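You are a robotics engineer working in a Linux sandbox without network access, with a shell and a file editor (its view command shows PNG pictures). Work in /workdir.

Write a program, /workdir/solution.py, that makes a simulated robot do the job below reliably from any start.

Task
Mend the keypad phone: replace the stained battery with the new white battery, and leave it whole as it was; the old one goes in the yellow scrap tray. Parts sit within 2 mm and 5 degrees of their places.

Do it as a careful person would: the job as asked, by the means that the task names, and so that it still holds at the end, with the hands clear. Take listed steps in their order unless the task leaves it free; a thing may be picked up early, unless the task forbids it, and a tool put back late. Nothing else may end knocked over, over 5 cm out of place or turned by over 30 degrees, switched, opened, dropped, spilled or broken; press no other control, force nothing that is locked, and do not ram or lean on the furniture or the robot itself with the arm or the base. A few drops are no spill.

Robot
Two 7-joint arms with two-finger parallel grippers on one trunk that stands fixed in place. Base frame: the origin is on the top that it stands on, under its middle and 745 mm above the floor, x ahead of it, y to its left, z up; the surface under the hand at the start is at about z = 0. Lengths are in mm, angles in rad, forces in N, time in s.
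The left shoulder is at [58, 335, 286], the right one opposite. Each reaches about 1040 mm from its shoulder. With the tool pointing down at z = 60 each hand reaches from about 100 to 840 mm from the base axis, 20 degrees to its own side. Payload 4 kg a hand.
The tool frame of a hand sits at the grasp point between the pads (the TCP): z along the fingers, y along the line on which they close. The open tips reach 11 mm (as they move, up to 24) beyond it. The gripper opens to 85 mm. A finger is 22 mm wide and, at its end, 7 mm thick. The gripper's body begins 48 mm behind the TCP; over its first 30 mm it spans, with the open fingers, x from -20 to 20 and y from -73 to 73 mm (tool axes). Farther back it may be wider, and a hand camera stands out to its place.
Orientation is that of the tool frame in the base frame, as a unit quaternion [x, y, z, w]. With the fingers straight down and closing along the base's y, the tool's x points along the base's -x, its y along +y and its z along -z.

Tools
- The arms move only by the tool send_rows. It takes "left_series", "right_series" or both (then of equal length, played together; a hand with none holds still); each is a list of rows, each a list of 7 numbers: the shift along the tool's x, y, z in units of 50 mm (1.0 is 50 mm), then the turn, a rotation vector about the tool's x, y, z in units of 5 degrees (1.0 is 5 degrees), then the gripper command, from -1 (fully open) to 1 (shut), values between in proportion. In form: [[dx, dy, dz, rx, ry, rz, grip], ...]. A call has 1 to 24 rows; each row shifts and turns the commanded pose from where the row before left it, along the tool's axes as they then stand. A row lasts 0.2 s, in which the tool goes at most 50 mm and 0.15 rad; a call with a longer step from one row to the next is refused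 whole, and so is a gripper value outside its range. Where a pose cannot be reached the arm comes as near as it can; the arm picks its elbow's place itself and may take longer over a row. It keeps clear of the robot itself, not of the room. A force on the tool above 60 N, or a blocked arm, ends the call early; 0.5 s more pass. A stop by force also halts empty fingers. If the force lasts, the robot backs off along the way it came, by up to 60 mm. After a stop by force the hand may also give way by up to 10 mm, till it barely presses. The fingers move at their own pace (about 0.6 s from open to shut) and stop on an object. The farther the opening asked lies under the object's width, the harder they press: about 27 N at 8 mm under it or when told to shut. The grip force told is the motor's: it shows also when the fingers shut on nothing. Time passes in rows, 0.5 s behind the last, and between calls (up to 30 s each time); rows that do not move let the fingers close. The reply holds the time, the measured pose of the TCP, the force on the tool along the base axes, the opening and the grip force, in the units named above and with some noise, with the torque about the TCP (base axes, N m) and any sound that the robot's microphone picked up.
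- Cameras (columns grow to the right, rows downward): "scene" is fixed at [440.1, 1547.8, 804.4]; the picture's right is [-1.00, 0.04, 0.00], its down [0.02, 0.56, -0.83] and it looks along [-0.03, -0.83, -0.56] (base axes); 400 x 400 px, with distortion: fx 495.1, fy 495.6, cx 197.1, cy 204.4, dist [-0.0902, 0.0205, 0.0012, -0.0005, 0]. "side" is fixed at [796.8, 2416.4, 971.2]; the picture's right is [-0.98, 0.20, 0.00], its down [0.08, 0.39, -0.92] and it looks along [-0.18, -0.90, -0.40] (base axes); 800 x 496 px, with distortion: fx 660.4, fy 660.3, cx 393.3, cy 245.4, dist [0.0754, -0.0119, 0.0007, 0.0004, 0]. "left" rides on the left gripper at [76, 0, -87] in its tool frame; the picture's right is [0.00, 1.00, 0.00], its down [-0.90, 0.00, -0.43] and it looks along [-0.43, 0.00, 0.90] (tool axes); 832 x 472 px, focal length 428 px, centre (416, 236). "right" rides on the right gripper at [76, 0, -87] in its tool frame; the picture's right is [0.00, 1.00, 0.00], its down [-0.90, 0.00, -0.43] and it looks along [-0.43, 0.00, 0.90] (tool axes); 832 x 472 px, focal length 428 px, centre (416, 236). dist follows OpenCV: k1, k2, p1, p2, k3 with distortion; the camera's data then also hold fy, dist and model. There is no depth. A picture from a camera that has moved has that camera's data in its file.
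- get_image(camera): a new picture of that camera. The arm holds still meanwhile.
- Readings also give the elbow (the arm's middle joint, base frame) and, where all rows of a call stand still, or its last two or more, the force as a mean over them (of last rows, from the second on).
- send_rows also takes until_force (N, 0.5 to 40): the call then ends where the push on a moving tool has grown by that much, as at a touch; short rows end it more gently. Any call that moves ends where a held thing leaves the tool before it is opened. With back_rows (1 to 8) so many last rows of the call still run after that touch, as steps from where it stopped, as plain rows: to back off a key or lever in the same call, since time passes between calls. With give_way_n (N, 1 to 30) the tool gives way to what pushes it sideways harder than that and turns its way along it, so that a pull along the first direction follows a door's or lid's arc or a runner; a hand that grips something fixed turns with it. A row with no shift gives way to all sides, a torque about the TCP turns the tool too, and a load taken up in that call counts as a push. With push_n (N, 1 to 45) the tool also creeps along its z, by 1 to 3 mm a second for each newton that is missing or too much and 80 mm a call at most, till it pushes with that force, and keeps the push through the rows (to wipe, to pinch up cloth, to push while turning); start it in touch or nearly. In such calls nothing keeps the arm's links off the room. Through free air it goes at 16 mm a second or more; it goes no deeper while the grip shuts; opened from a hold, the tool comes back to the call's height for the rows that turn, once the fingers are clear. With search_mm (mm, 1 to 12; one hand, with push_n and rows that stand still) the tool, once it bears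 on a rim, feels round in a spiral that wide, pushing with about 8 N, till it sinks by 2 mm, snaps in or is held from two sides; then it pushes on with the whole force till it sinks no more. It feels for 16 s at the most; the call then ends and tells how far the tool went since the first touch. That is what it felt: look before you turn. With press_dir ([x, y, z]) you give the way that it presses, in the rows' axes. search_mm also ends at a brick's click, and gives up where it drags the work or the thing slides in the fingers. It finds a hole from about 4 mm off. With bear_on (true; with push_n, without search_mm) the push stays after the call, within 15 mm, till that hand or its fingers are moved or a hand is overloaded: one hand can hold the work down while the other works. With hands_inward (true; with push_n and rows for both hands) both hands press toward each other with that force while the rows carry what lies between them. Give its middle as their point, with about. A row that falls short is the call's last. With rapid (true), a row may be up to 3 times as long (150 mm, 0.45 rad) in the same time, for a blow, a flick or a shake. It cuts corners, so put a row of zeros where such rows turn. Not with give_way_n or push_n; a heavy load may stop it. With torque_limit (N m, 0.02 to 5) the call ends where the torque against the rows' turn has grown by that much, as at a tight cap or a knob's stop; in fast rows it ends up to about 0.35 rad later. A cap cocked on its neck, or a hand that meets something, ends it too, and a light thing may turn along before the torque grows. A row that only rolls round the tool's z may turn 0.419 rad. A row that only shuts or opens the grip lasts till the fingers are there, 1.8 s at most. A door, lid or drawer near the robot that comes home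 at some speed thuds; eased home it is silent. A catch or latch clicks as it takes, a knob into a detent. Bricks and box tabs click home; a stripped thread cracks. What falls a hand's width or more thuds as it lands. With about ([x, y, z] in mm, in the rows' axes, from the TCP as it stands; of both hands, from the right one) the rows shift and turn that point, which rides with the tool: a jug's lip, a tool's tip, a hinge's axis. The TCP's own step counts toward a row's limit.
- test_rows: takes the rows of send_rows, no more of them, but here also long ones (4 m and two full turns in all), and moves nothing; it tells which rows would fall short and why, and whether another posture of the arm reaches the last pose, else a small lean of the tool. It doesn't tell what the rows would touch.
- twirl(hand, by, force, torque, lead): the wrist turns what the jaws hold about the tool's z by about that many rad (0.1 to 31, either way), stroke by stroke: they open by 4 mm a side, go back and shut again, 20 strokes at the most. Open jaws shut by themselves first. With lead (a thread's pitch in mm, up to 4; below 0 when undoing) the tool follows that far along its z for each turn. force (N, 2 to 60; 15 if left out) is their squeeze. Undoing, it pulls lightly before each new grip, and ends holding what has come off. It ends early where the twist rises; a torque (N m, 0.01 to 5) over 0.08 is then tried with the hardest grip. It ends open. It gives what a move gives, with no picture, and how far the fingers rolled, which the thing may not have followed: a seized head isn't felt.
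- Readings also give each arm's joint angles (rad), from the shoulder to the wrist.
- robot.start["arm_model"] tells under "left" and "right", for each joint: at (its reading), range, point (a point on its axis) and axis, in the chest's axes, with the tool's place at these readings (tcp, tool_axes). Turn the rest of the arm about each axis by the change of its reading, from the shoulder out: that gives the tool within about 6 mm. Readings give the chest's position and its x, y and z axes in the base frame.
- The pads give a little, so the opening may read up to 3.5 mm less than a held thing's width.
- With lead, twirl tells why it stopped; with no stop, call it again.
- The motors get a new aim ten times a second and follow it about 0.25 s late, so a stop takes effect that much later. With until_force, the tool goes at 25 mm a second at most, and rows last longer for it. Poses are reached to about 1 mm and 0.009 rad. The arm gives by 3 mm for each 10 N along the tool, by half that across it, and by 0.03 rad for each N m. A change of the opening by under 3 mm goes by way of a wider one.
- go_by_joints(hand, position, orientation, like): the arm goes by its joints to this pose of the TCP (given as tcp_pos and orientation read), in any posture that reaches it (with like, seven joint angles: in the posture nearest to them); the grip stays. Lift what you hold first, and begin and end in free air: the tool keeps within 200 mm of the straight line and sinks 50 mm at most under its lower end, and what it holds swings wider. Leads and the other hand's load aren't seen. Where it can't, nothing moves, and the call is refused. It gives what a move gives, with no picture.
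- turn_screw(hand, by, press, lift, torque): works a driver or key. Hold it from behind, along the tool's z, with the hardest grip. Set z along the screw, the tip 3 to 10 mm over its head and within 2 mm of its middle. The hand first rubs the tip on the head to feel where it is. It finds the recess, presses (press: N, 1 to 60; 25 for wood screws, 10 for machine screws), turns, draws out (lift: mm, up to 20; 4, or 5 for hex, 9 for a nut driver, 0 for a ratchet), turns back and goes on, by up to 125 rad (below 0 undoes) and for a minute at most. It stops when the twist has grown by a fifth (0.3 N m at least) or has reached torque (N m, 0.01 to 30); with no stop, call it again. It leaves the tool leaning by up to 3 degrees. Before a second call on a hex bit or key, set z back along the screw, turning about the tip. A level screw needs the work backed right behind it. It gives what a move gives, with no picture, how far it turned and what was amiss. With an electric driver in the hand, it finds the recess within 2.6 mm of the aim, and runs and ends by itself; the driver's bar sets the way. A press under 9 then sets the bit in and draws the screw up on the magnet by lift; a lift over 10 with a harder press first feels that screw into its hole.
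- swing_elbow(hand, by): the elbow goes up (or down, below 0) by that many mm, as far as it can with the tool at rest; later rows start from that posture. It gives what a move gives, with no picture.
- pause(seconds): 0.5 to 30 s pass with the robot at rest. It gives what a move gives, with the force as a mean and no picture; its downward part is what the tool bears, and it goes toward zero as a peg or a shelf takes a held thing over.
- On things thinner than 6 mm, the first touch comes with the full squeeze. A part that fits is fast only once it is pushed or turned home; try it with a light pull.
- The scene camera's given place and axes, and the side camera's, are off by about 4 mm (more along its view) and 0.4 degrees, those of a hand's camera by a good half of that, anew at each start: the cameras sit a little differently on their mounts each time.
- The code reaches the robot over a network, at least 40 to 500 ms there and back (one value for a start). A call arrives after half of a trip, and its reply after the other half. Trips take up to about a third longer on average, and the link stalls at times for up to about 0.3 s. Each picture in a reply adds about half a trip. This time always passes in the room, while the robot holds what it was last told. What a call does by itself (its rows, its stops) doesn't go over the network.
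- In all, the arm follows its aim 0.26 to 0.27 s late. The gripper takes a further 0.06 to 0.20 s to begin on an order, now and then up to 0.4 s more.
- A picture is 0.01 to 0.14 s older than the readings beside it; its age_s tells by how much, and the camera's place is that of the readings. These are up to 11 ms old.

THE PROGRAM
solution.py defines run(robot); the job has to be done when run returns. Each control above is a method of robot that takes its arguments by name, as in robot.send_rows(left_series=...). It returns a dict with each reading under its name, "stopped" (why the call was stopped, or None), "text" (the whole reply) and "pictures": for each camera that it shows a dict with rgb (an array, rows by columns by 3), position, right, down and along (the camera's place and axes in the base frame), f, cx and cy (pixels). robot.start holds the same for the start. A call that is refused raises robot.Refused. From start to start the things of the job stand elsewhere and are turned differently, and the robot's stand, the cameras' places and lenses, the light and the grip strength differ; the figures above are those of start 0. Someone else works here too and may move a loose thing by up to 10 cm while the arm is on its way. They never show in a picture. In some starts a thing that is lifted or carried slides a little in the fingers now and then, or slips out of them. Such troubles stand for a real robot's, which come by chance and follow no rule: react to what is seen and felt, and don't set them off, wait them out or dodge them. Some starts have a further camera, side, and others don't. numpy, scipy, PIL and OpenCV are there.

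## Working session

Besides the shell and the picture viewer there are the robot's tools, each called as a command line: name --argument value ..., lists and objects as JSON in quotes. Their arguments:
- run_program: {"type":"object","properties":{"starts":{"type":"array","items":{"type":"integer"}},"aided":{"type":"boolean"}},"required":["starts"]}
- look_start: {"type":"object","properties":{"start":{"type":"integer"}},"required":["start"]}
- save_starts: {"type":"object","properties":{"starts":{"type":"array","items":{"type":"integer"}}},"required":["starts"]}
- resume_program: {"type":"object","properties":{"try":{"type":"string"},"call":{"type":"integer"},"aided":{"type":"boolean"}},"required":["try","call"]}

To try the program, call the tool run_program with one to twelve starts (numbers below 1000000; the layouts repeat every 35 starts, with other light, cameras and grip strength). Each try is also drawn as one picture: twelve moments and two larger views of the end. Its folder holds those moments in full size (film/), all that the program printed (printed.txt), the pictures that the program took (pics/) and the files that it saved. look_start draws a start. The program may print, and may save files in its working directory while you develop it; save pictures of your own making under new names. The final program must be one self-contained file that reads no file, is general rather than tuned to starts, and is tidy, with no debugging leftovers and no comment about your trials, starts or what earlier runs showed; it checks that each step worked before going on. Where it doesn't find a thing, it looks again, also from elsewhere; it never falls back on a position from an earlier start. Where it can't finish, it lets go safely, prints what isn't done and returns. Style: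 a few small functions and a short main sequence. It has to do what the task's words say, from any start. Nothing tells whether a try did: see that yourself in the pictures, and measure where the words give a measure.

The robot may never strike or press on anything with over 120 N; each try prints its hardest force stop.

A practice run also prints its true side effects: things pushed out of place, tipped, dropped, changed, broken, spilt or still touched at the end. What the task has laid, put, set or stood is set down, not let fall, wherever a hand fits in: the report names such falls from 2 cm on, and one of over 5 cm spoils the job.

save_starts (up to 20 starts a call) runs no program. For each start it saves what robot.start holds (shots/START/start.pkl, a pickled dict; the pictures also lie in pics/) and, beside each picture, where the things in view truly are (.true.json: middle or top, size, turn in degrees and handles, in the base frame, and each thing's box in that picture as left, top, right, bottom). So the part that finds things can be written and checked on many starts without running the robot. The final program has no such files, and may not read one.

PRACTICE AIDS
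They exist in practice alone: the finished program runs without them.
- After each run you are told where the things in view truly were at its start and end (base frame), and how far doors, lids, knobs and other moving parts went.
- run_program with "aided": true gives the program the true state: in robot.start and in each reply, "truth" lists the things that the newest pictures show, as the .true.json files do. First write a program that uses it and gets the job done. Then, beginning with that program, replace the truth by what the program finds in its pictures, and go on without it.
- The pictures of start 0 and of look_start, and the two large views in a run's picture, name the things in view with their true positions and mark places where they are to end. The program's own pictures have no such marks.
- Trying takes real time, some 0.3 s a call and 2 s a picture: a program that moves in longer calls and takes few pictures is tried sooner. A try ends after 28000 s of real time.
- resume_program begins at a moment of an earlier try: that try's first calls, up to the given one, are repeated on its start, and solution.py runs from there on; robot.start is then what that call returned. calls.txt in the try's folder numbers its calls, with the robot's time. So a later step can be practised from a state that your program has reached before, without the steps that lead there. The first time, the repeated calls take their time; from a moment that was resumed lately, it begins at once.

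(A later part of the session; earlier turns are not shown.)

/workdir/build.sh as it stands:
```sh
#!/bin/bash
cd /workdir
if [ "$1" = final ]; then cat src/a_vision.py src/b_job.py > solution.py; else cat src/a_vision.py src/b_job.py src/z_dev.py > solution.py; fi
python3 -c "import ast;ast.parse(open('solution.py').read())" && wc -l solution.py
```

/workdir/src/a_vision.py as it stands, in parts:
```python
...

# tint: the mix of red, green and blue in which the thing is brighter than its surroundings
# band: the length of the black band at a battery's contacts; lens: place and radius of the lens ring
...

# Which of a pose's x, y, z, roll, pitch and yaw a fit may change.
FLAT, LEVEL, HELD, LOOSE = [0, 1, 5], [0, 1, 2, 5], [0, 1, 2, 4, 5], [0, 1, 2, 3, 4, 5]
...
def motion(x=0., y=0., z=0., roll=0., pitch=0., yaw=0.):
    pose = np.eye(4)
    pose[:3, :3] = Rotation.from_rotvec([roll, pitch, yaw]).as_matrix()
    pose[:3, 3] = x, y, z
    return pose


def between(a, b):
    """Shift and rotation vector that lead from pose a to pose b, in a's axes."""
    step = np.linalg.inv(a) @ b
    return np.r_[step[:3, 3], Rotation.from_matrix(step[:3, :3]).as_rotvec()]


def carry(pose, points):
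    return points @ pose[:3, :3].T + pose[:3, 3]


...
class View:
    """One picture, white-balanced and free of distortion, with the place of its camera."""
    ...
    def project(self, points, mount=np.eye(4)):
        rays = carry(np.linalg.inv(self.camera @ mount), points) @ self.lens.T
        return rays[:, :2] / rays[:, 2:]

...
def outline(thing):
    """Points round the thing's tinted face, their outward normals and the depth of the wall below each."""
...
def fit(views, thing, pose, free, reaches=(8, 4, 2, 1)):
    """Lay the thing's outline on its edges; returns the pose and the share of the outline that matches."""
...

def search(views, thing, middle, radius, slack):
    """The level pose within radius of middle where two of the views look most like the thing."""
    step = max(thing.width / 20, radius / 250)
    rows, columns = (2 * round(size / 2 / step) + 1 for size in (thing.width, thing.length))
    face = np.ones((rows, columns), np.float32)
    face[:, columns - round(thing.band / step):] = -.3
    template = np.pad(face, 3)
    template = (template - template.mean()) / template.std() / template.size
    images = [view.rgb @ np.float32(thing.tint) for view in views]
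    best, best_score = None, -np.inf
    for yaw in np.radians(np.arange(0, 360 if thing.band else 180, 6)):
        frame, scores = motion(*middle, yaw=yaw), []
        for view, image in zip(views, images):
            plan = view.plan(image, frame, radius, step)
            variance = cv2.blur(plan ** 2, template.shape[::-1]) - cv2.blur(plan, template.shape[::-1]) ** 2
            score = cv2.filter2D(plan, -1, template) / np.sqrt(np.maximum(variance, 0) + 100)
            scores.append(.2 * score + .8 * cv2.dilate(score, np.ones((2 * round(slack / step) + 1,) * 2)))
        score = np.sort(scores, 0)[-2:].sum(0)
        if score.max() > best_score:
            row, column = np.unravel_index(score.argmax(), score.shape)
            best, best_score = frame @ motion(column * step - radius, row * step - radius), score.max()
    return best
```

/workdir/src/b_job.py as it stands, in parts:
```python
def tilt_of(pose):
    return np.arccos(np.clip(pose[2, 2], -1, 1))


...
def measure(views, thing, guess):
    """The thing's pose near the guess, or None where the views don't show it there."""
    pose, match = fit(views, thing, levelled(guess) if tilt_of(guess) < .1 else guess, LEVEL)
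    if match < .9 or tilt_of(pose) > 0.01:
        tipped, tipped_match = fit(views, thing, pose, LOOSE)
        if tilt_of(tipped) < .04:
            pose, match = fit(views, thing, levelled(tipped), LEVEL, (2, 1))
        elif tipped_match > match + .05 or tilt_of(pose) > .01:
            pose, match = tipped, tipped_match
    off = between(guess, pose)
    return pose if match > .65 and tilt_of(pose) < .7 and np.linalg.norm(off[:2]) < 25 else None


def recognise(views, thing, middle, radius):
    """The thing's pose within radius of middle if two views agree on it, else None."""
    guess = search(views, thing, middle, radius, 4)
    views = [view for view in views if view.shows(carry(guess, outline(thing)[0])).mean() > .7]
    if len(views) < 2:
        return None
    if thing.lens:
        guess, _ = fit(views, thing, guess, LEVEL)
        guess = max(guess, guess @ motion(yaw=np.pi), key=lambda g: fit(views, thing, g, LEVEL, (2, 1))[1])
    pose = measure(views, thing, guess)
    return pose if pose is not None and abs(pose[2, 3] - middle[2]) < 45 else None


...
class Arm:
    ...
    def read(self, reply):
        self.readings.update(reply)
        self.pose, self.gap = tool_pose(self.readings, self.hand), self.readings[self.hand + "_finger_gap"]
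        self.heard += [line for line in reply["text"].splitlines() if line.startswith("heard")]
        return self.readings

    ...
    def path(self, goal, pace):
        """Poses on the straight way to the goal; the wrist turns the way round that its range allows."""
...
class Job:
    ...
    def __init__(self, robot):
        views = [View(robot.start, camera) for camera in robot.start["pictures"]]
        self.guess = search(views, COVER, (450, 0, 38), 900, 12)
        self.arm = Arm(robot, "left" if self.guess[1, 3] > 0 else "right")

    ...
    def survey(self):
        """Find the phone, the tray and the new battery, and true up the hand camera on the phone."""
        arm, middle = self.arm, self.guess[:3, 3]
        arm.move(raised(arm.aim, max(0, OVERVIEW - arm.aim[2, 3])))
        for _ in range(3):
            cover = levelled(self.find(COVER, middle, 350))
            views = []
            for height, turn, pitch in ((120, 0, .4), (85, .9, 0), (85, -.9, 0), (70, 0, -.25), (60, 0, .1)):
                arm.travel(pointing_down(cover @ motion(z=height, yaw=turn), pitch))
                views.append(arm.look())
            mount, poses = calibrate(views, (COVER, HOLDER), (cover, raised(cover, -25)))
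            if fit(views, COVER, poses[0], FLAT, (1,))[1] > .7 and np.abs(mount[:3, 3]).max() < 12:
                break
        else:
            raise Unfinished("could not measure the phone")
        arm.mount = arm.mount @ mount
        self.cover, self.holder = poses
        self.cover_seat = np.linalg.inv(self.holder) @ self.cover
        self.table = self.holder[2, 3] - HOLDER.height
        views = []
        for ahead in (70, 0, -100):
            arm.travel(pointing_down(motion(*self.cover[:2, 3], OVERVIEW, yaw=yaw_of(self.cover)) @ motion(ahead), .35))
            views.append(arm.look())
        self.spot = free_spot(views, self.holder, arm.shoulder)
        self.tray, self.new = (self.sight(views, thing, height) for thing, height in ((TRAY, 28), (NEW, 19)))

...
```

```bash
cd /workdir && cat > dev.py <<'E'
import glob, pickle, os, numpy as np, cv2
from PIL import Image
exec(open('/workdir/src/a_vision.py').read())
exec(open('/workdir/src/b_job.py').read())
np.set_printoptions(precision=2, suppress=True, linewidth=220)
def show(p):
    return None if p is None else np.r_[p[:3,3], np.degrees(Rotation.from_matrix(p[:3,:3]).as_euler('xyz'))]
def files(run):
    d = glob.glob(f'/workdir/runs/{run}*')[0]
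    vs = sorted(glob.glob(d+'/v*.pkl'))
    ps = sorted(p for p in glob.glob(d+'/pics/*.png') if not os.path.basename(p).startswith('000'))
    return {int(os.path.basename(v)[1:-4]): (v, p) for v, p in zip(vs, ps)}
def load(run, n, mount=None):
    v, p = files(run)[n]
    m = pickle.load(open(v,'rb'))
    rgb = np.array(Image.open(p).convert('RGB'))
    view = View({**m['reply'], 'pictures': {m['hand']: {**m['pic'], 'rgb': rgb}}}, m['hand'], m['mount'] if mount is None else mount)
    view.raw, view.meta, view.n = rgb, m, n
    return view
def draw(view, items=(), scale=1):
    im = cv2.resize(view.raw, None, fx=scale, fy=scale, interpolation=cv2.INTER_CUBIC)
    for thing, pose in items:
        for u in view.project(carry(pose, outline(thing)[0])):
            cv2.circle(im, (int((u[0]+.5)*scale), int((u[1]+.5)*scale)), 1, (0,255,0), -1)
    cv2.putText(im, str(view.n), (5,20), 0, .7, (255,255,0), 2)
    return im
def sheet(ims, out, cols=2, scale=1):
    ims = [cv2.resize(i, None, fx=scale, fy=scale, interpolation=cv2.INTER_AREA if scale<1 else cv2.INTER_CUBIC) for i in ims]
    h = max(i.shape[0] for i in ims); w = max(i.shape[1] for i in ims)
    M = np.zeros((h*((len(ims)+cols-1)//cols), w*cols, 3), np.uint8)
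    for k,i in enumerate(ims): M[k//cols*h:k//cols*h+i.shape[0], k%cols*w:k%cols*w+i.shape[1]] = i
    Image.fromarray(M).save(out)
def views(run, ns, out='/workdir/v1.png', cols=2, scale=1):
    sheet([draw(load(run, n)) for n in ns], out, cols, scale)
E
python3 -c "
from dev import *
views('011_start0',[23,25,27,59,83,96])"
```

```text
(no output)
```

View /workdir/v1.png

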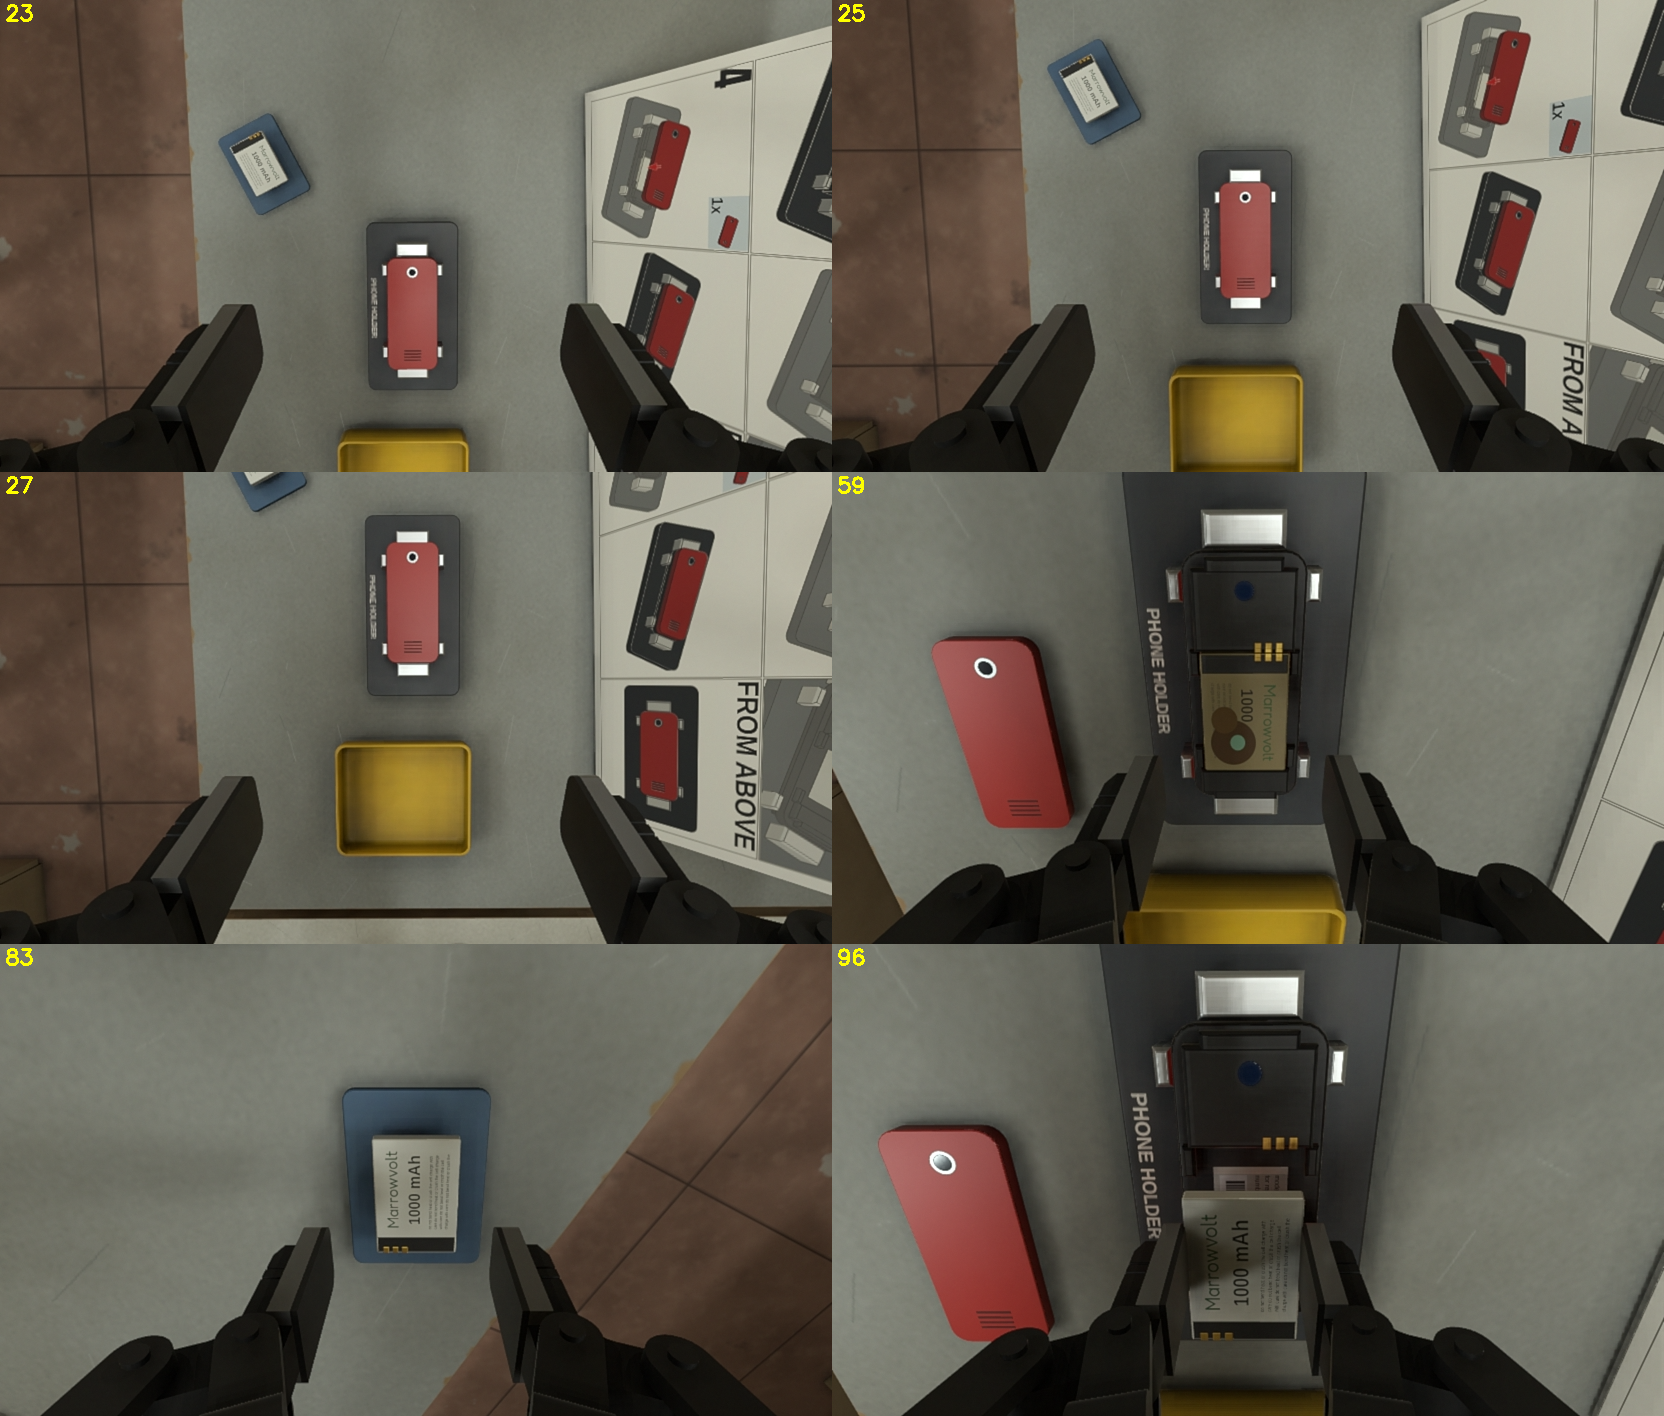

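```bash
cd /workdir && cat lay.py | head -30; python3 - <<'E'
import json, glob, numpy as np
for s in range(35):
    T = {}
    for f in glob.glob(f'/workdir/shots/{s}/pics/*.true.json'):
        d = json.load(open(f))
        for t in (d if isinstance(d, list) else d.get('things', [])):
            T[t['name']] = t
    h = T['iron phone holder']; a = np.radians(h['yaw']+180); R = np.array([[np.cos(a), np.sin(a)],[-np.sin(a), np.cos(a)]])
    out = []
    for n in ('white battery','scrap tray','battery leaflet'):
        t = T.get(n)
        out.append(None if t is None else (np.round(R@(np.array(t['centre'][:2])-h['centre'][:2])).astype(int).tolist(), round((t['yaw']-h['yaw']+180)%360-180)))
    print(s, out, [k for k in T if k not in ('white battery','scrap tray','battery leaflet','iron phone holder','keypad phone','red battery cover','yellow scrap tray','battery rest')])
E
```

```text
import pickle, json, glob, numpy as np
from PIL import Image
for s in range(35):
    st=pickle.load(open(f'shots/{s}/start.pkl','rb'))
    th={}
    for f in glob.glob(f'shots/{s}/pics/*.true.json'):
        for t in json.load(open(f))['things']: th[t['name']]=t
    g=lambda n:(tuple(int(v) for v in th[n]['centre']),int(th[n]['yaw'])) if n in th else None
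    print(s, 'side' in st['pictures'], 'L',[int(v) for v in st['left_tcp_pos']],'R',[int(v) for v in st['right_tcp_pos']],'ph',g('keypad phone'),'wb',g('white battery'),'tray',g('scrap tray'),'lf',g('battery leaflet'), [n for n in th if n not in('keypad phone','white battery','scrap tray','battery leaflet','yellow scrap tray','iron phone holder','battery rest','red battery cover')], th['keypad phone']['size'],th['white battery']['size'])
0 [([141, 145], 27), ([-185, 10], 0), ([2, -272], 3)] []
1 [([114, 95], -3), ([-185, 11], 0), ([4, -248], -16)] []
2 [([192, -54], 35), ([-185, 10], 0), ([37, -278], -3)] []
3 [([83, 112], -14), ([-185, 10], 0), ([105, -243], 12)] []
4 [([189, 1], 21), ([-185, 10], 0), ([-71, -271], -2)] []
5 [([141, 156], -21), ([-185, 10], 0), ([-28, -249], 4)] []
6 [([151, 114], -10), ([-185, 10], 0), ([19, -258], -20)] []
7 [([158, 52], -23), ([-185, 10], 0), ([-54, -207], -8)] ['small yellow plug', 'yellow lead']
8 [([114, 117], 36), ([-185, 10], 0), ([-13, -224], 10)] []
9 [([148, 126], 30), ([-185, 10], 0), ([61, -283], 16)] ['small yellow plug']
10 [([172, -2], -28), ([-185, 10], 0), ([107, -189], 2)] []
11 [([79, 120], -13), ([-185, 10], 0), ([75, -263], 18)] []
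12 [([71, -104], -15), ([-185, 10], 0), ([12, -281], 7)] []
13 [([168, -49], -10), ([-185, 10], 0), ([74, -251], 6)] []
14 [([186, -16], 36), ([-185, 10], 0), ([-47, -189], -2)] []
15 [([182, 21], 11), ([-185, 10], 0), ([107, -235], -1)] []
16 [([192, -20], 8), ([-185, 10], 0), ([42, -231], -11)] []
17 [([194, 57], -11), ([-185, 10], 0), ([-50, -234], 19)] []
18 [([201, -17], -29), ([-185, 10], 0), ([46, -244], 13)] []
19 [([199, 72], 22), ([-185, 10], 0), ([37, -185], -2)] []
20 [([107, 103], 13), ([-185, 10], 0), ([30, -239], 1)] []
21 [([93, 133], -39), ([-185, 10], 0), ([11, -242], 18)] []
22 [([201, 33], -33), ([-185, 10], 0), None] ['small yellow plug', 'yellow lead']
23 [([99, 98], -10), ([-185, 10], 0), ([-65, -288], -1)] []
24 [([159, -4], 10), ([-185, 10], 0), ([-56, -213], 2)] []
25 [([40, 124], -26), ([-185, 10], 0), ([6, -301], -16)] []
26 [([223, -1], -5), ([-185, 10], 0), ([55, -219], 6)] []
27 [([172, -19], -13), ([-185, 10], 0), ([109, -216], -9)] []
28 [([88, 115], -2), ([-185, 10], 0), ([23, -241], 14)] ['small yellow plug', 'yellow lead']
29 [([206, 57], 14), ([-185, 10], 0), ([-35, -280], -13)] ['small yellow plug', 'yellow lead']
30 [([210, -83], -4), ([-185, 10], 0), ([-51, -263], 3)] []
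31 [([162, 25], 5), ([-185, 10], 0), ([71, -220], 13)] []
32 [([197, 31], -35), ([-185, 10], 0), ([-57, -317], -11)] []
33 [([70, 132], 36), ([-185, 10], 0), ([77, -193], 5)] []
34 [([93, 156], -13), ([-185, 10], 0), ([70, -320], -7)] ['small yellow plug', 'yellow lead']
```

```bash
cd /workdir && python3 - <<'E'
s = open('src/a_vision.py').read()
old = s[s.index("# tint: the mix"):s.index("# Which of a pose's")]
new = '''# Spots that tell a thing's marked end from its other: x, y and the mix of red, green and blue that is high there.
LENS = [(40, y, (-1, 1, 0)) for y in (-3.5, 0, 3.5)]
CONTACTS = [(24.3, y, (1, 0, -1)) for y in (-13.5, -9.3, -5.2)] + [(22.5, y, (-1.3, -.4, .7)) for y in (2, 7, 12)]

# tint: the mix of red, green and blue in which the thing is brighter than its surroundings
# band: the length of the black band at a battery's contacts; ring: place and radius of the lens ring
Thing = namedtuple("Thing", "name length width height corner tint spots band ring", defaults=((), 0, None))
COVER = Thing("cover", 106, 46, 7, 8, (1, -1, 0), LENS, ring=(40, 4.9))
HOLDER = Thing("holder", 170, 90, 13, 8, (-.33, -.33, -.33))
TRAY = Thing("tray", 110, 130, 28, 10, (0, 1, -1))
NEW = Thing("white battery", 52, 34, 6, 1, (.4, .3, .3), CONTACTS, 7.1)
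OLD = Thing("stained battery", 52, 34, 6, 1, (.5, .5, -1), CONTACTS, 7.1)
SCRAP = Thing("battery in the tray", 52, 34, 6, 1, (-.5, -.5, 1), CONTACTS, 7.1)

'''
s = s.replace(old, new)
s = s.replace("thing.lens", "thing.ring")
s = s.replace('''def search(views''', '''def right_way_round(views, thing, pose):
    """The pose, or the one turned half round on the same face, whichever shows the thing's marked end ahead."""
    def marked(tried):
        spots = carry(tried, np.array([(x, y, 0) for x, y, _ in thing.spots]))
        return sum(cv2.getRectSubPix(view.rgb, (1, 1), pixel)[0, 0] @ tint
                   for view in views for pixel, (_, _, tint) in zip(view.project(spots), thing.spots))

    return max(pose, pose @ motion(-thing.band, yaw=np.pi), key=marked) if thing.spots else pose


def search(views''')
open('src/a_vision.py','w').write(s)
s = open('src/b_job.py').read()
s = s.replace('''    off = between(guess, pose)
    return pose if match > .65 and tilt_of(pose) < .7 and np.linalg.norm(off[:2]) < 25 else None
''','''    near = tilt_of(pose) < .7 and np.linalg.norm(between(guess, pose)[:2]) < 25
    return pose if match > .65 and near and right_way_round(views, thing, pose) is pose else None
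''')
s = s.replace('''    if thing.lens:
        guess, _ = fit(views, thing, guess, LEVEL)
        guess = max(guess, guess @ motion(yaw=np.pi), key=lambda g: fit(views, thing, g, LEVEL, (2, 1))[1])
    pose = measure(views, thing, guess)
''','''    pose = measure(views, thing, right_way_round(views, thing, fit(views, thing, guess, LEVEL)[0]))
''')
s = s.replace("for ahead in (70, 0, -100):", "for ahead in (100, 40, -30, -100):")
open('src/b_job.py','w').write(s)
E
cat > t_face.py <<'E'
from dev import *
import sys
def marked(views, thing, tried):
    spots = carry(tried, np.array([(x, y, 0) for x, y, _ in thing.spots]))
    return np.array([[cv2.getRectSubPix(view.rgb, (1, 1), pixel)[0, 0] @ tint for pixel, (_, _, tint) in zip(view.project(spots), thing.spots)] for view in views]).mean(0)
def test(ns, thing, pose):
    vs = [load('011_start0', n) for n in ns]
    pose, m = fit(vs, thing, pose, LEVEL)
    a, b = marked(vs, thing, pose), marked(vs, thing, pose @ motion(-thing.band, yaw=np.pi))
    print(ns, thing.name, round(m,2), show(pose), a, b, round(a.sum()-b.sum()))
W = motion(460,722,19,yaw=np.radians(72))
for ns in ([23,25],[83],[85],[91]): test(ns, NEW, W)
for ns in ([59],[61],[63]): test(ns, OLD, motion(456.5,513.5,37,yaw=np.radians(45)))
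test([76,79], SCRAP, motion(326,396,10,yaw=np.radians(45)))
for ns in ([4,6],[41],[46]): test(ns, COVER, motion(463,520,38.5,yaw=np.radians(45)))
test([436,439], NEW, motion(444,512,40,yaw=np.radians(225)))
E
python3 t_face.py
```

```text
[23, 25] white battery 1.0 [460.24 723.94  15.88   0.     0.    72.07] [ 48.41  50.1   44.41 -46.16 -46.89 -46.78] [-36.4  -34.59 -31.3  -26.92 -28.03 -28.81] 189
[83] white battery 1.0 [460.65 722.53  19.32   0.     0.    72.1 ] [ 70.51  70.43  72.87 -34.47 -33.96 -33.69] [-30.09 -27.73 -26.32 -21.16 -24.96 -26.08] 268
[85] white battery 1.0 [460.52 722.26  18.95   0.     0.    72.11] [ 66.17  65.96  64.27 -31.11 -31.22 -33.37] [-28.43 -23.96 -20.24 -11.51 -15.38 -17.39] 218
[91] white battery 1.0 [460.63 722.9   18.7    0.     0.    72.18] [ 66.4   67.33  67.41 -30.3  -31.51 -32.19] [-24.43 -19.53 -14.98  -9.92 -13.62 -14.28] 204
[59] stained battery 0.76 [456.47 513.37  37.96   0.     0.    45.04] [ 79.96  85.1   75.86 -33.69 -29.42 -31.62] [  1.48   1.63   1.69 -38.24 -42.37 -42.58] 265
[61] stained battery 0.79 [456.34 513.06  37.67   0.     0.    44.95] [ 62.47  61.58  62.34 -26.2  -27.46 -28.53] [  2.55   2.77   1.75 -26.91 -32.44 -34.88] 191
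[63] stained battery 0.71 [455.8  513.13  37.07   0.     0.    45.29] [ 59.08  56.95  55.61 -22.09 -24.52 -25.37] [  3.67   3.3    3.14 -25.17 -30.16 -32.08] 177
[76, 79] battery in the tray 0.79 [326.47 395.98  10.45   0.     0.    45.18] [113.2  119.89 117.1  -49.82 -48.31 -45.05] [  84.79   83.88   86.03 -174.16 -179.35 -187.28] 493
[4, 6] cover 1.0 [462.65 521.58  39.11   0.     0.    45.12] [-6.91  1.03 -6.19] [-64.1  -63.87 -64.48] 180
[41] cover 1.0 [463.25 519.85  38.85   0.     0.    45.01] [-0.05  1.45 -0.02] [-63.13 -65.7  -67.4 ] 198
[46] cover 1.0 [463.1  520.06  38.84   0.     0.    45.  ] [-3.27 -0.34  0.08] [-56.73 -58.08 -57.88] 169
[436, 439] white battery 0.98 [ 444.05  511.92   37.89    0.      0.   -135.03] [ 65.08  68.87  74.24 -43.8  -45.95 -48.94] [ -2.15  -2.    -2.26 -46.31 -36.17 -38.69] 197
```

```bash
cd /workdir && ./build.sh
```

```text
715 solution.py
```

run_program --starts '[0,6,12,25]' --aided true

```text
start 0: the program ran to its end; ended at 202 s after 125 calls; force stops 0; side effects: none; picture: runs/012_start0/film.png
truly, at the start (base frame, mm): white battery middle [460.0, 722.0, 16.0], turned -108.0 degrees; keypad phone middle [463.0, 520.0, 30.0], turned -135.0 degrees; red battery cover middle [463.0, 520.0, 35.0], turned -135.0 degrees; yellow scrap tray top [325.0, 396.0, 4.0], turned -135.0 degrees; iron phone holder middle [463.0, 520.0, 15.0], turned -135.0 degrees; battery rest middle [460.0, 722.0, 7.0], turned -108.0 degrees; scrap tray middle [325.0, 396.0, 14.0], turned -135.0 degrees; battery leaflet middle [657.0, 329.0, 133.0], turned -132.0 degrees
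truly, at the end (base frame, mm): white battery middle [457.0, 514.0, 34.0], turned -135.0 degrees; keypad phone middle [463.0, 520.0, 30.0], turned -135.0 degrees; red battery cover middle [463.0, 520.0, 35.0], turned -135.0 degrees; stained battery middle [325.0, 396.0, 7.0], turned -135.0 degrees; yellow scrap tray top [325.0, 396.0, 4.0], turned -135.0 degrees; iron phone holder middle [463.0, 520.0, 15.0], turned -135.0 degrees; scrap tray middle [325.0, 396.0, 14.0], turned -135.0 degrees; battery rest middle [460.0, 722.0, 7.0], turned -108.0 degrees; battery leaflet middle [657.0, 329.0, 133.0], turned -132.0 degrees; small yellow plug middle [771.0, 769.0, 4.0], turned -135.0 degrees
  69.7  -179.73   -0.24   44.67] f [-0.3, 0.3, 0.0] gap 45.9 j7 0.22 
  114 t185.2 move<travel<bring<insert<fit_cover n7 [ 463.4   521.4    71.7  -179.53   -0.07   44.67] f [0.7, 0.6, -0.8] gap 45.9 j7 -0.052 
  115 t185.2 LOOK insert<fit_cover 
     FIT cover [115] free5 match 1.00 [463.1  521.58  55.8    0.04   0.11  44.68] TRUE [463.0, 521.0, 52.0] -135.0 0
     INHAND cover [-0.11 -0.21 15.9  -0.42 -0.18 -0.02] was [-0.19  0.16 16.31 -0.42 -0.17 -0.08]
     FIT holder [115] free3 match 0.80 [463.45 520.44  12.85   0.     0.    44.65] TRUE [463.0, 520.0, 15.0] -135.0 0
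  116 t187.1 move<feel<insert<fit_cover n3 [ 463.5   520.6    64.3  -179.58   -0.17   44.67] f [0.2, 0.1, 1.2] gap 45.9 j7 -0.047 
  117 t188.4 move<feel<insert<fit_cover n2 [ 463.8   520.4    61.2  -179.58   -0.17   44.67] f [0.1, -0.7, -0.9] gap 45.9 j7 -0.045 
  118 t191.2 move<feel<insert<fit_cover n10 [ 463.9   520.2    54.2  -179.58   -0.17   44.67] f [1.6, 0.7, -1.7] gap 45.9 j7 -0.04 ['heard: snap', 'stopped in row 10 (left hand): the force on the tool changed by as much as was asked; the commanded pose now l']
  119 t193.9 move<feel<insert<fit_cover n8 [ 463.9   520.2    54.2  -179.77   -0.34   44.67] f [2.9, 1.1, -0.4] gap 45.9 j7 -0.04 ['stopped in row 8 (left hand): the force on the tool changed by as much as was asked; the commanded pose now li']
  120 t195.3 move<feel<set_down<insert<fit_cover n6 [ 463.9   520.2    54.1  -179.73   -0.24   44.67] f [1.0, 0.6, 0.4] gap 45.9 j7 -0.04 ['stopped in row 3 (left hand): the force on the tool changed by as much as was asked; the commanded pose now li']
  121 t196.5 open_to<let_go<set_down<insert<fit_cover n1 [ 462.7   520.2    54.1  -179.73   -0.24   44.67] f [1.1, -0.3, 0.9] gap 57.8 j7 -0.038 
  122 t197.9 move<let_go<set_down<insert<fit_cover n3 [ 462.5   518.3    94.1  -179.77   -0.34   44.67] f [0.1, -0.5, 0.7] gap 58.5 j7 -0.075 
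  123 t197.9 LOOK is_seated<fit_cover 
     FIT holder [123] free3 match 1.00 [463.41 520.03  12.85   0.     0.    44.77] TRUE [463.0, 520.0, 15.0] -135.0 0
     FIT cover [123] free4 match 1.00 [463.48 520.24  38.03   0.     0.    44.68] TRUE [463.0, 520.0, 35.0] -135.0 0
     SEATED cover True [463.38 520.14  37.92   0.     0.    44.79]
done: snap the cover on
  124 t199.8 move<withdraw n3 [ 461.9   519.    181.8  -179.77   -0.34   44.67] f [-0.6, -0.5, -0.2] gap 58.5 j7 -0.141 
  125 t201.4 open_to<withdraw n1 [ 462.1   519.    181.4  -179.73   -0.24   44.67] f [-1.2, 0.5, -0.2] gap 85.2 j7 -0.141

start 6: the program ran to its end; ended at 243 s after 156 calls; force stops 0; side effects: none; picture: runs/012_start6/film.png
truly, at the start (base frame, mm): white battery middle [813.0, -454.0, 16.0], turned 125.0 degrees; keypad phone middle [626.0, -428.0, 30.0], turned 135.0 degrees; red battery cover middle [626.0, -428.0, 35.0], turned 135.0 degrees; yellow scrap tray top [502.0, -290.0, 4.0], turned 135.0 degrees; battery leaflet middle [457.0, -624.0, 133.0], turned 115.0 degrees; scrap tray middle [502.0, -290.0, 14.0], turned 135.0 degrees; iron phone holder middle [626.0, -428.0, 15.0], turned 135.0 degrees
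truly, at the end (base frame, mm): white battery middle [619.0, -422.0, 34.0], turned 135.0 degrees; keypad phone middle [626.0, -428.0, 30.0], turned 135.0 degrees; red battery cover middle [626.0, -428.0, 35.0], turned 135.0 degrees; stained battery middle [502.0, -291.0, 7.0], turned 135.0 degrees; yellow scrap tray top [502.0, -290.0, 4.0], turned 135.0 degrees; iron phone holder middle [626.0, -428.0, 15.0], turned 135.0 degrees; scrap tray middle [502.0, -290.0, 14.0], turned 135.0 degrees; battery rest middle [813.0, -454.0, 7.0], turned 125.0 degrees; battery leaflet middle [457.0, -624.0, 133.0], turned 115.0 degrees; small yellow plug middle [875.0, -736.0, 4.0], turned 135.0 degrees
as much as was asked; the commanded pose now l']
  145 t228.0 move<insert<fit_cover n4 [ 627.2  -427.7    63.9   179.96    0.11  -45.28] f [-0.6, -0.4, 0.0] gap 45.9 j7 -0.684 
  146 t228.0 LOOK insert<fit_cover 
     FIT cover [146] free5 match 0.99 [ 626.92 -428.11   48.18   -0.     -0.22  -45.13] TRUE [628.0, -428.0, 45.0] 135.0 0
     INHAND cover [ 0.12  0.47 15.72  0.04  0.32 -0.15] was [ 0.06  0.77 16.12  0.04  0.4  -0.15]
     FIT holder [146] free3 match 0.81 [ 625.16 -427.93   12.39    0.      0.    -44.71] TRUE [626.0, -428.0, 15.0] 135.0 0
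  147 t229.4 move<feel<insert<fit_cover n1 [ 625.4  -428.4    63.6   179.96    0.11  -44.77] f [0.1, 0.0, 0.5] gap 45.9 j7 -0.677 
  148 t230.6 move<feel<insert<fit_cover n2 [ 625.1  -426.6    60.    179.93    0.47  -44.77] f [0.2, -0.4, 0.4] gap 45.9 j7 -0.677 
  149 t233.1 move<feel<insert<fit_cover n10 [ 625.5  -427.7    54.4  -179.99    0.87  -44.82] f [-1.3, -0.6, -0.7] gap 45.9 j7 -0.67 ['heard: snap', 'stopped in row 9 (right hand): the force on the tool changed by as much as was asked; the commanded pose now l']
  150 t235.6 move<feel<insert<fit_cover n8 [ 625.4  -427.6    54.4   179.98    0.36  -44.77] f [0.6, -1.0, -0.2] gap 45.9 j7 -0.674 ['stopped in row 8 (right hand): the force on the tool changed by as much as was asked; the commanded pose now l']
  151 t237.0 move<feel<set_down<insert<fit_cover n6 [ 625.4  -427.5    54.4   179.96    0.11  -44.77] f [0.3, -0.6, 0.6] gap 45.9 j7 -0.677 ['stopped in row 3 (right hand): the force on the tool changed by as much as was asked; the commanded pose now l']
  152 t238.1 open_to<let_go<set_down<insert<fit_cover n1 [ 625.6  -426.6    54.    179.85    0.06  -44.77] f [-0.7, 0.3, -0.1] gap 58.5 j7 -0.679 
  153 t239.5 move<let_go<set_down<insert<fit_cover n3 [ 624.7  -427.7    94.7   179.96    0.11  -44.77] f [-0.6, -0.9, 0.4] gap 58.5 j7 -0.67 
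  154 t239.5 LOOK is_seated<fit_cover 
     FIT holder [154] free3 match 1.00 [ 625.6  -428.01   12.39    0.      0.    -44.67] TRUE [626.0, -428.0, 15.0] 135.0 0
     FIT cover [154] free4 match 1.00 [ 625.53 -428.05   37.7     0.      0.    -44.55] TRUE [626.0, -428.0, 35.0] 135.0 0
     SEATED cover True [ 625.53 -428.05   37.69    0.      0.    -44.66]
done: snap the cover on
  155 t241.3 move<withdraw n3 [ 626.1  -428.6   181.7  -179.96   -0.11  -44.67] f [0.2, -0.2, -0.9] gap 58.5 j7 -0.654 
  156 t242.7 open_to<withdraw n1 [ 626.2  -428.7   182.   -179.96   -0.11  -44.67] f [0.5, 0.2, 0.6] gap 85.5 j7 -0.654

start 12: the program ran to its end; ended at 172 s after 113 calls; force stops 0; side effects: none; picture: runs/012_start12/film.png
truly, at the start (base frame, mm): white battery middle [587.0, 497.0, 16.0], turned -150.0 degrees; keypad phone middle [463.0, 520.0, 30.0], turned -135.0 degrees; red battery cover middle [463.0, 520.0, 35.0], turned -135.0 degrees; yellow scrap tray top [325.0, 396.0, 4.0], turned -135.0 degrees; iron phone holder middle [463.0, 520.0, 15.0], turned -135.0 degrees; battery rest middle [587.0, 497.0, 7.0], turned -150.0 degrees; scrap tray middle [325.0, 396.0, 14.0], turned -135.0 degrees; battery leaflet middle [670.0, 330.0, 133.0], turned -128.0 degrees
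truly, at the end (base frame, mm): white battery middle [457.0, 514.0, 34.0], turned -135.0 degrees; keypad phone middle [463.0, 520.0, 30.0], turned -135.0 degrees; red battery cover middle [463.0, 520.0, 35.0], turned -135.0 degrees; stained battery middle [327.0, 397.0, 7.0], turned -135.0 degrees; yellow scrap tray top [325.0, 396.0, 4.0], turned -135.0 degrees; iron phone holder middle [463.0, 520.0, 15.0], turned -135.0 degrees; battery rest middle [587.0, 497.0, 7.0], turned -150.0 degrees; scrap tray middle [325.0, 396.0, 14.0], turned -135.0 degrees; battery leaflet middle [670.0, 330.0, 133.0], turned -128.0 degrees; small yellow plug middle [771.0, 769.0, 4.0], turned -135.0 degrees
p 46.1 j7 0.426 
  101 t156.3 move<pick n4 [355.   577.6   71.2  179.98   0.26  45.39] f [0.1, -0.9, 0.0] gap 46.1 j7 0.375 
  102 t158.4 move<travel<bring<insert<fit_cover n7 [ 462.8   519.7    70.6  -179.87    0.32   45.39] f [-0.2, 0.0, -0.2] gap 46.1 j7 0.082 
  103 t158.4 LOOK insert<fit_cover 
     FIT cover [103] free5 match 1.00 [462.78 519.41  54.66   0.15  -0.01  45.46] TRUE [463.0, 520.0, 51.0] -135.0 0
     INHAND cover [-0.14  0.23 15.94  0.02  0.33 -0.08] was [-0.52  0.03 16.41  0.02  0.26  0.11]
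     FIT holder [103] free3 match 0.78 [462.9  519.51  13.65   0.     0.    45.28] TRUE [463.0, 520.0, 15.0] -135.0 0
  104 t160.0 move<feel<insert<fit_cover n3 [461.9  520.    64.9  179.98   0.26  45.39] f [-0.3, 0.5, 0.4] gap 46.1 j7 0.093 
  105 t161.0 move<feel<insert<fit_cover n2 [463.1  519.9   62.3  179.98   0.26  45.39] f [-0.4, 0.4, -0.5] gap 46.1 j7 0.093 
  106 t163.7 move<feel<insert<fit_cover n10 [ 463.    519.6    54.8  -179.87    0.32   45.39] f [0.1, -1.6, -1.2] gap 46.1 j7 0.099 ['heard: snap', 'stopped in row 10 (left hand): the force on the tool changed by as much as was asked; the commanded pose now l']
  107 t166.0 move<feel<insert<fit_cover n8 [463.   519.7   54.7  179.94   0.15  45.18] f [0.8, 0.1, 0.5] gap 46.1 j7 0.105 ['stopped in row 8 (left hand): the force on the tool changed by as much as was asked; the commanded pose now li']
  108 t167.1 move<feel<set_down<insert<fit_cover n6 [463.   519.7   54.7  179.94   0.15  45.18] f [-0.4, 0.3, 0.2] gap 46.1 j7 0.105 ['stopped in row 2 (left hand): the force on the tool changed by as much as was asked; the commanded pose now li']
  109 t168.2 open_to<let_go<set_down<insert<fit_cover n1 [463.   519.7   54.6  179.94   0.15  45.18] f [0.1, 0.1, 0.4] gap 58.0 j7 0.105 
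  110 t169.5 move<let_go<set_down<insert<fit_cover n3 [463.5  519.7   94.7  179.89   0.04  45.18] f [0.2, 0.1, 0.2] gap 58.0 j7 0.056 
  111 t169.5 LOOK is_seated<fit_cover 
     FIT holder [111] free3 match 1.00 [462.71 519.58  13.65   0.     0.    45.26] TRUE [463.0, 520.0, 15.0] -135.0 0
     FIT cover [111] free4 match 1.00 [462.81 519.65  38.82   0.     0.    45.41] TRUE [463.0, 520.0, 35.0] -135.0 0
     SEATED cover True [462.78 519.64  38.78   0.     0.    45.26]
done: snap the cover on
  112 t171.2 move<withdraw n3 [462.5  520.   180.   179.89   0.04  45.18] f [0.1, 0.0, 0.4] gap 58.0 j7 -0.037 
  113 t172.4 open_to<withdraw n1 [462.5  520.1  179.7  179.89   0.04  45.18] f [-0.4, -0.4, 0.2] gap 85.0 j7 -0.037

start 25: the program ran to its end; ended at 180 s after 124 calls; force stops 0; side effects: none; picture: runs/012_start25/film.png
truly, at the start (base frame, mm): white battery middle [404.0, 636.0, 16.0], turned -161.0 degrees; keypad phone middle [463.0, 520.0, 30.0], turned -135.0 degrees; red battery cover middle [463.0, 520.0, 35.0], turned -135.0 degrees; yellow scrap tray top [325.0, 396.0, 4.0], turned -135.0 degrees; iron phone holder middle [463.0, 520.0, 15.0], turned -135.0 degrees; battery rest middle [404.0, 636.0, 7.0], turned -161.0 degrees; scrap tray middle [325.0, 396.0, 14.0], turned -135.0 degrees; battery leaflet middle [680.0, 312.0, 133.0], turned -151.0 degrees
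truly, at the end (base frame, mm): white battery middle [457.0, 513.0, 34.0], turned -135.0 degrees; keypad phone middle [463.0, 520.0, 30.0], turned -135.0 degrees; red battery cover middle [463.0, 520.0, 35.0], turned -135.0 degrees; stained battery middle [326.0, 396.0, 7.0], turned -135.0 degrees; yellow scrap tray top [325.0, 396.0, 4.0], turned -135.0 degrees; iron phone holder middle [463.0, 520.0, 15.0], turned -135.0 degrees; battery rest middle [404.0, 636.0, 7.0], turned -161.0 degrees; scrap tray middle [325.0, 396.0, 14.0], turned -135.0 degrees; battery leaflet middle [680.0, 312.0, 133.0], turned -151.0 degrees; small yellow plug middle [771.0, 769.0, 4.0], turned -135.0 degrees
5 
  112 t164.0 move<pick n4 [564.6  452.6   70.6  179.98   0.26  44.67] f [-0.6, 0.0, -0.6] gap 45.8 j7 -0.251 
  113 t166.0 move<travel<bring<insert<fit_cover n7 [463.3  520.7   70.3  179.94   0.15  44.67] f [0.2, 0.4, 0.4] gap 45.8 j7 -0.005 
  114 t166.0 LOOK insert<fit_cover 
     FIT cover [114] free5 match 1.00 [462.57 520.09  54.65   0.    -0.07  44.77] TRUE [463.0, 520.0, 51.0] -135.0 0
     INHAND cover [-0.91 -0.1  15.65  0.06  0.22 -0.1 ] was [-0.89  0.   15.67  0.06  0.15 -0.24]
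     FIT holder [114] free3 match 0.84 [462.66 519.86  13.13   0.     0.    44.88] TRUE [463.0, 520.0, 15.0] -135.0 0
  115 t167.6 move<feel<insert<fit_cover n3 [463.5  520.7   64.5  179.94   0.15  44.67] f [0.2, 0.1, 0.4] gap 45.8 j7 -0.003 
  116 t168.6 move<feel<insert<fit_cover n2 [463.4  520.7   61.8  179.94   0.15  44.67] f [0.0, 0.2, -0.9] gap 45.8 j7 0.0 
  117 t171.2 move<feel<insert<fit_cover n10 [ 463.6   520.5    53.8  -179.98    0.36   44.67] f [0.4, -0.1, -1.2] gap 45.8 j7 0.005 ['heard: snap', 'stopped in row 10 (left hand): the force on the tool changed by as much as was asked; the commanded pose now l']
  118 t173.2 move<feel<insert<fit_cover n7 [ 463.6   520.5    53.8  -179.98    0.36   44.67] f [-0.9, -1.1, -0.8] gap 45.8 j7 0.005 ['stopped in row 7 (left hand): the force on the tool changed by as much as was asked; the commanded pose now li']
  119 t174.4 move<feel<set_down<insert<fit_cover n6 [ 463.6   520.5    53.8  -179.98    0.36   44.67] f [0.2, 0.5, 0.5] gap 45.8 j7 0.003 ['stopped in row 3 (left hand): the force on the tool changed by as much as was asked; the commanded pose now li']
  120 t175.5 open_to<let_go<set_down<insert<fit_cover n1 [463.6  520.5   53.7  179.98   0.26  45.18] f [-0.7, -0.1, -0.1] gap 58.1 j7 -0.002 
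  121 t176.8 move<let_go<set_down<insert<fit_cover n3 [462.5  520.6   94.2  179.98   0.26  45.18] f [-0.1, 1.0, -0.3] gap 58.1 j7 -0.038 
  122 t176.8 LOOK is_seated<fit_cover 
     FIT holder [122] free3 match 1.00 [462.92 520.22  13.13   0.     0.    44.97] TRUE [463.0, 520.0, 15.0] -135.0 0
     FIT cover [122] free4 match 1.00 [462.95 520.31  38.26   0.     0.    44.77] TRUE [463.0, 520.0, 35.0] -135.0 0
     SEATED cover True [462.94 520.28  38.29   0.     0.    44.98]
done: snap the cover on
  123 t178.3 move<withdraw n3 [462.7  522.2  179.4  179.94   0.15  45.18] f [0.8, -0.5, -1.0] gap 58.1 j7 -0.108 
  124 t179.6 open_to<withdraw n1 [462.6  522.3  179.2  179.98   0.26  45.18] f [0.5, 0.7, -0.5] gap 85.3 j7 -0.108
```

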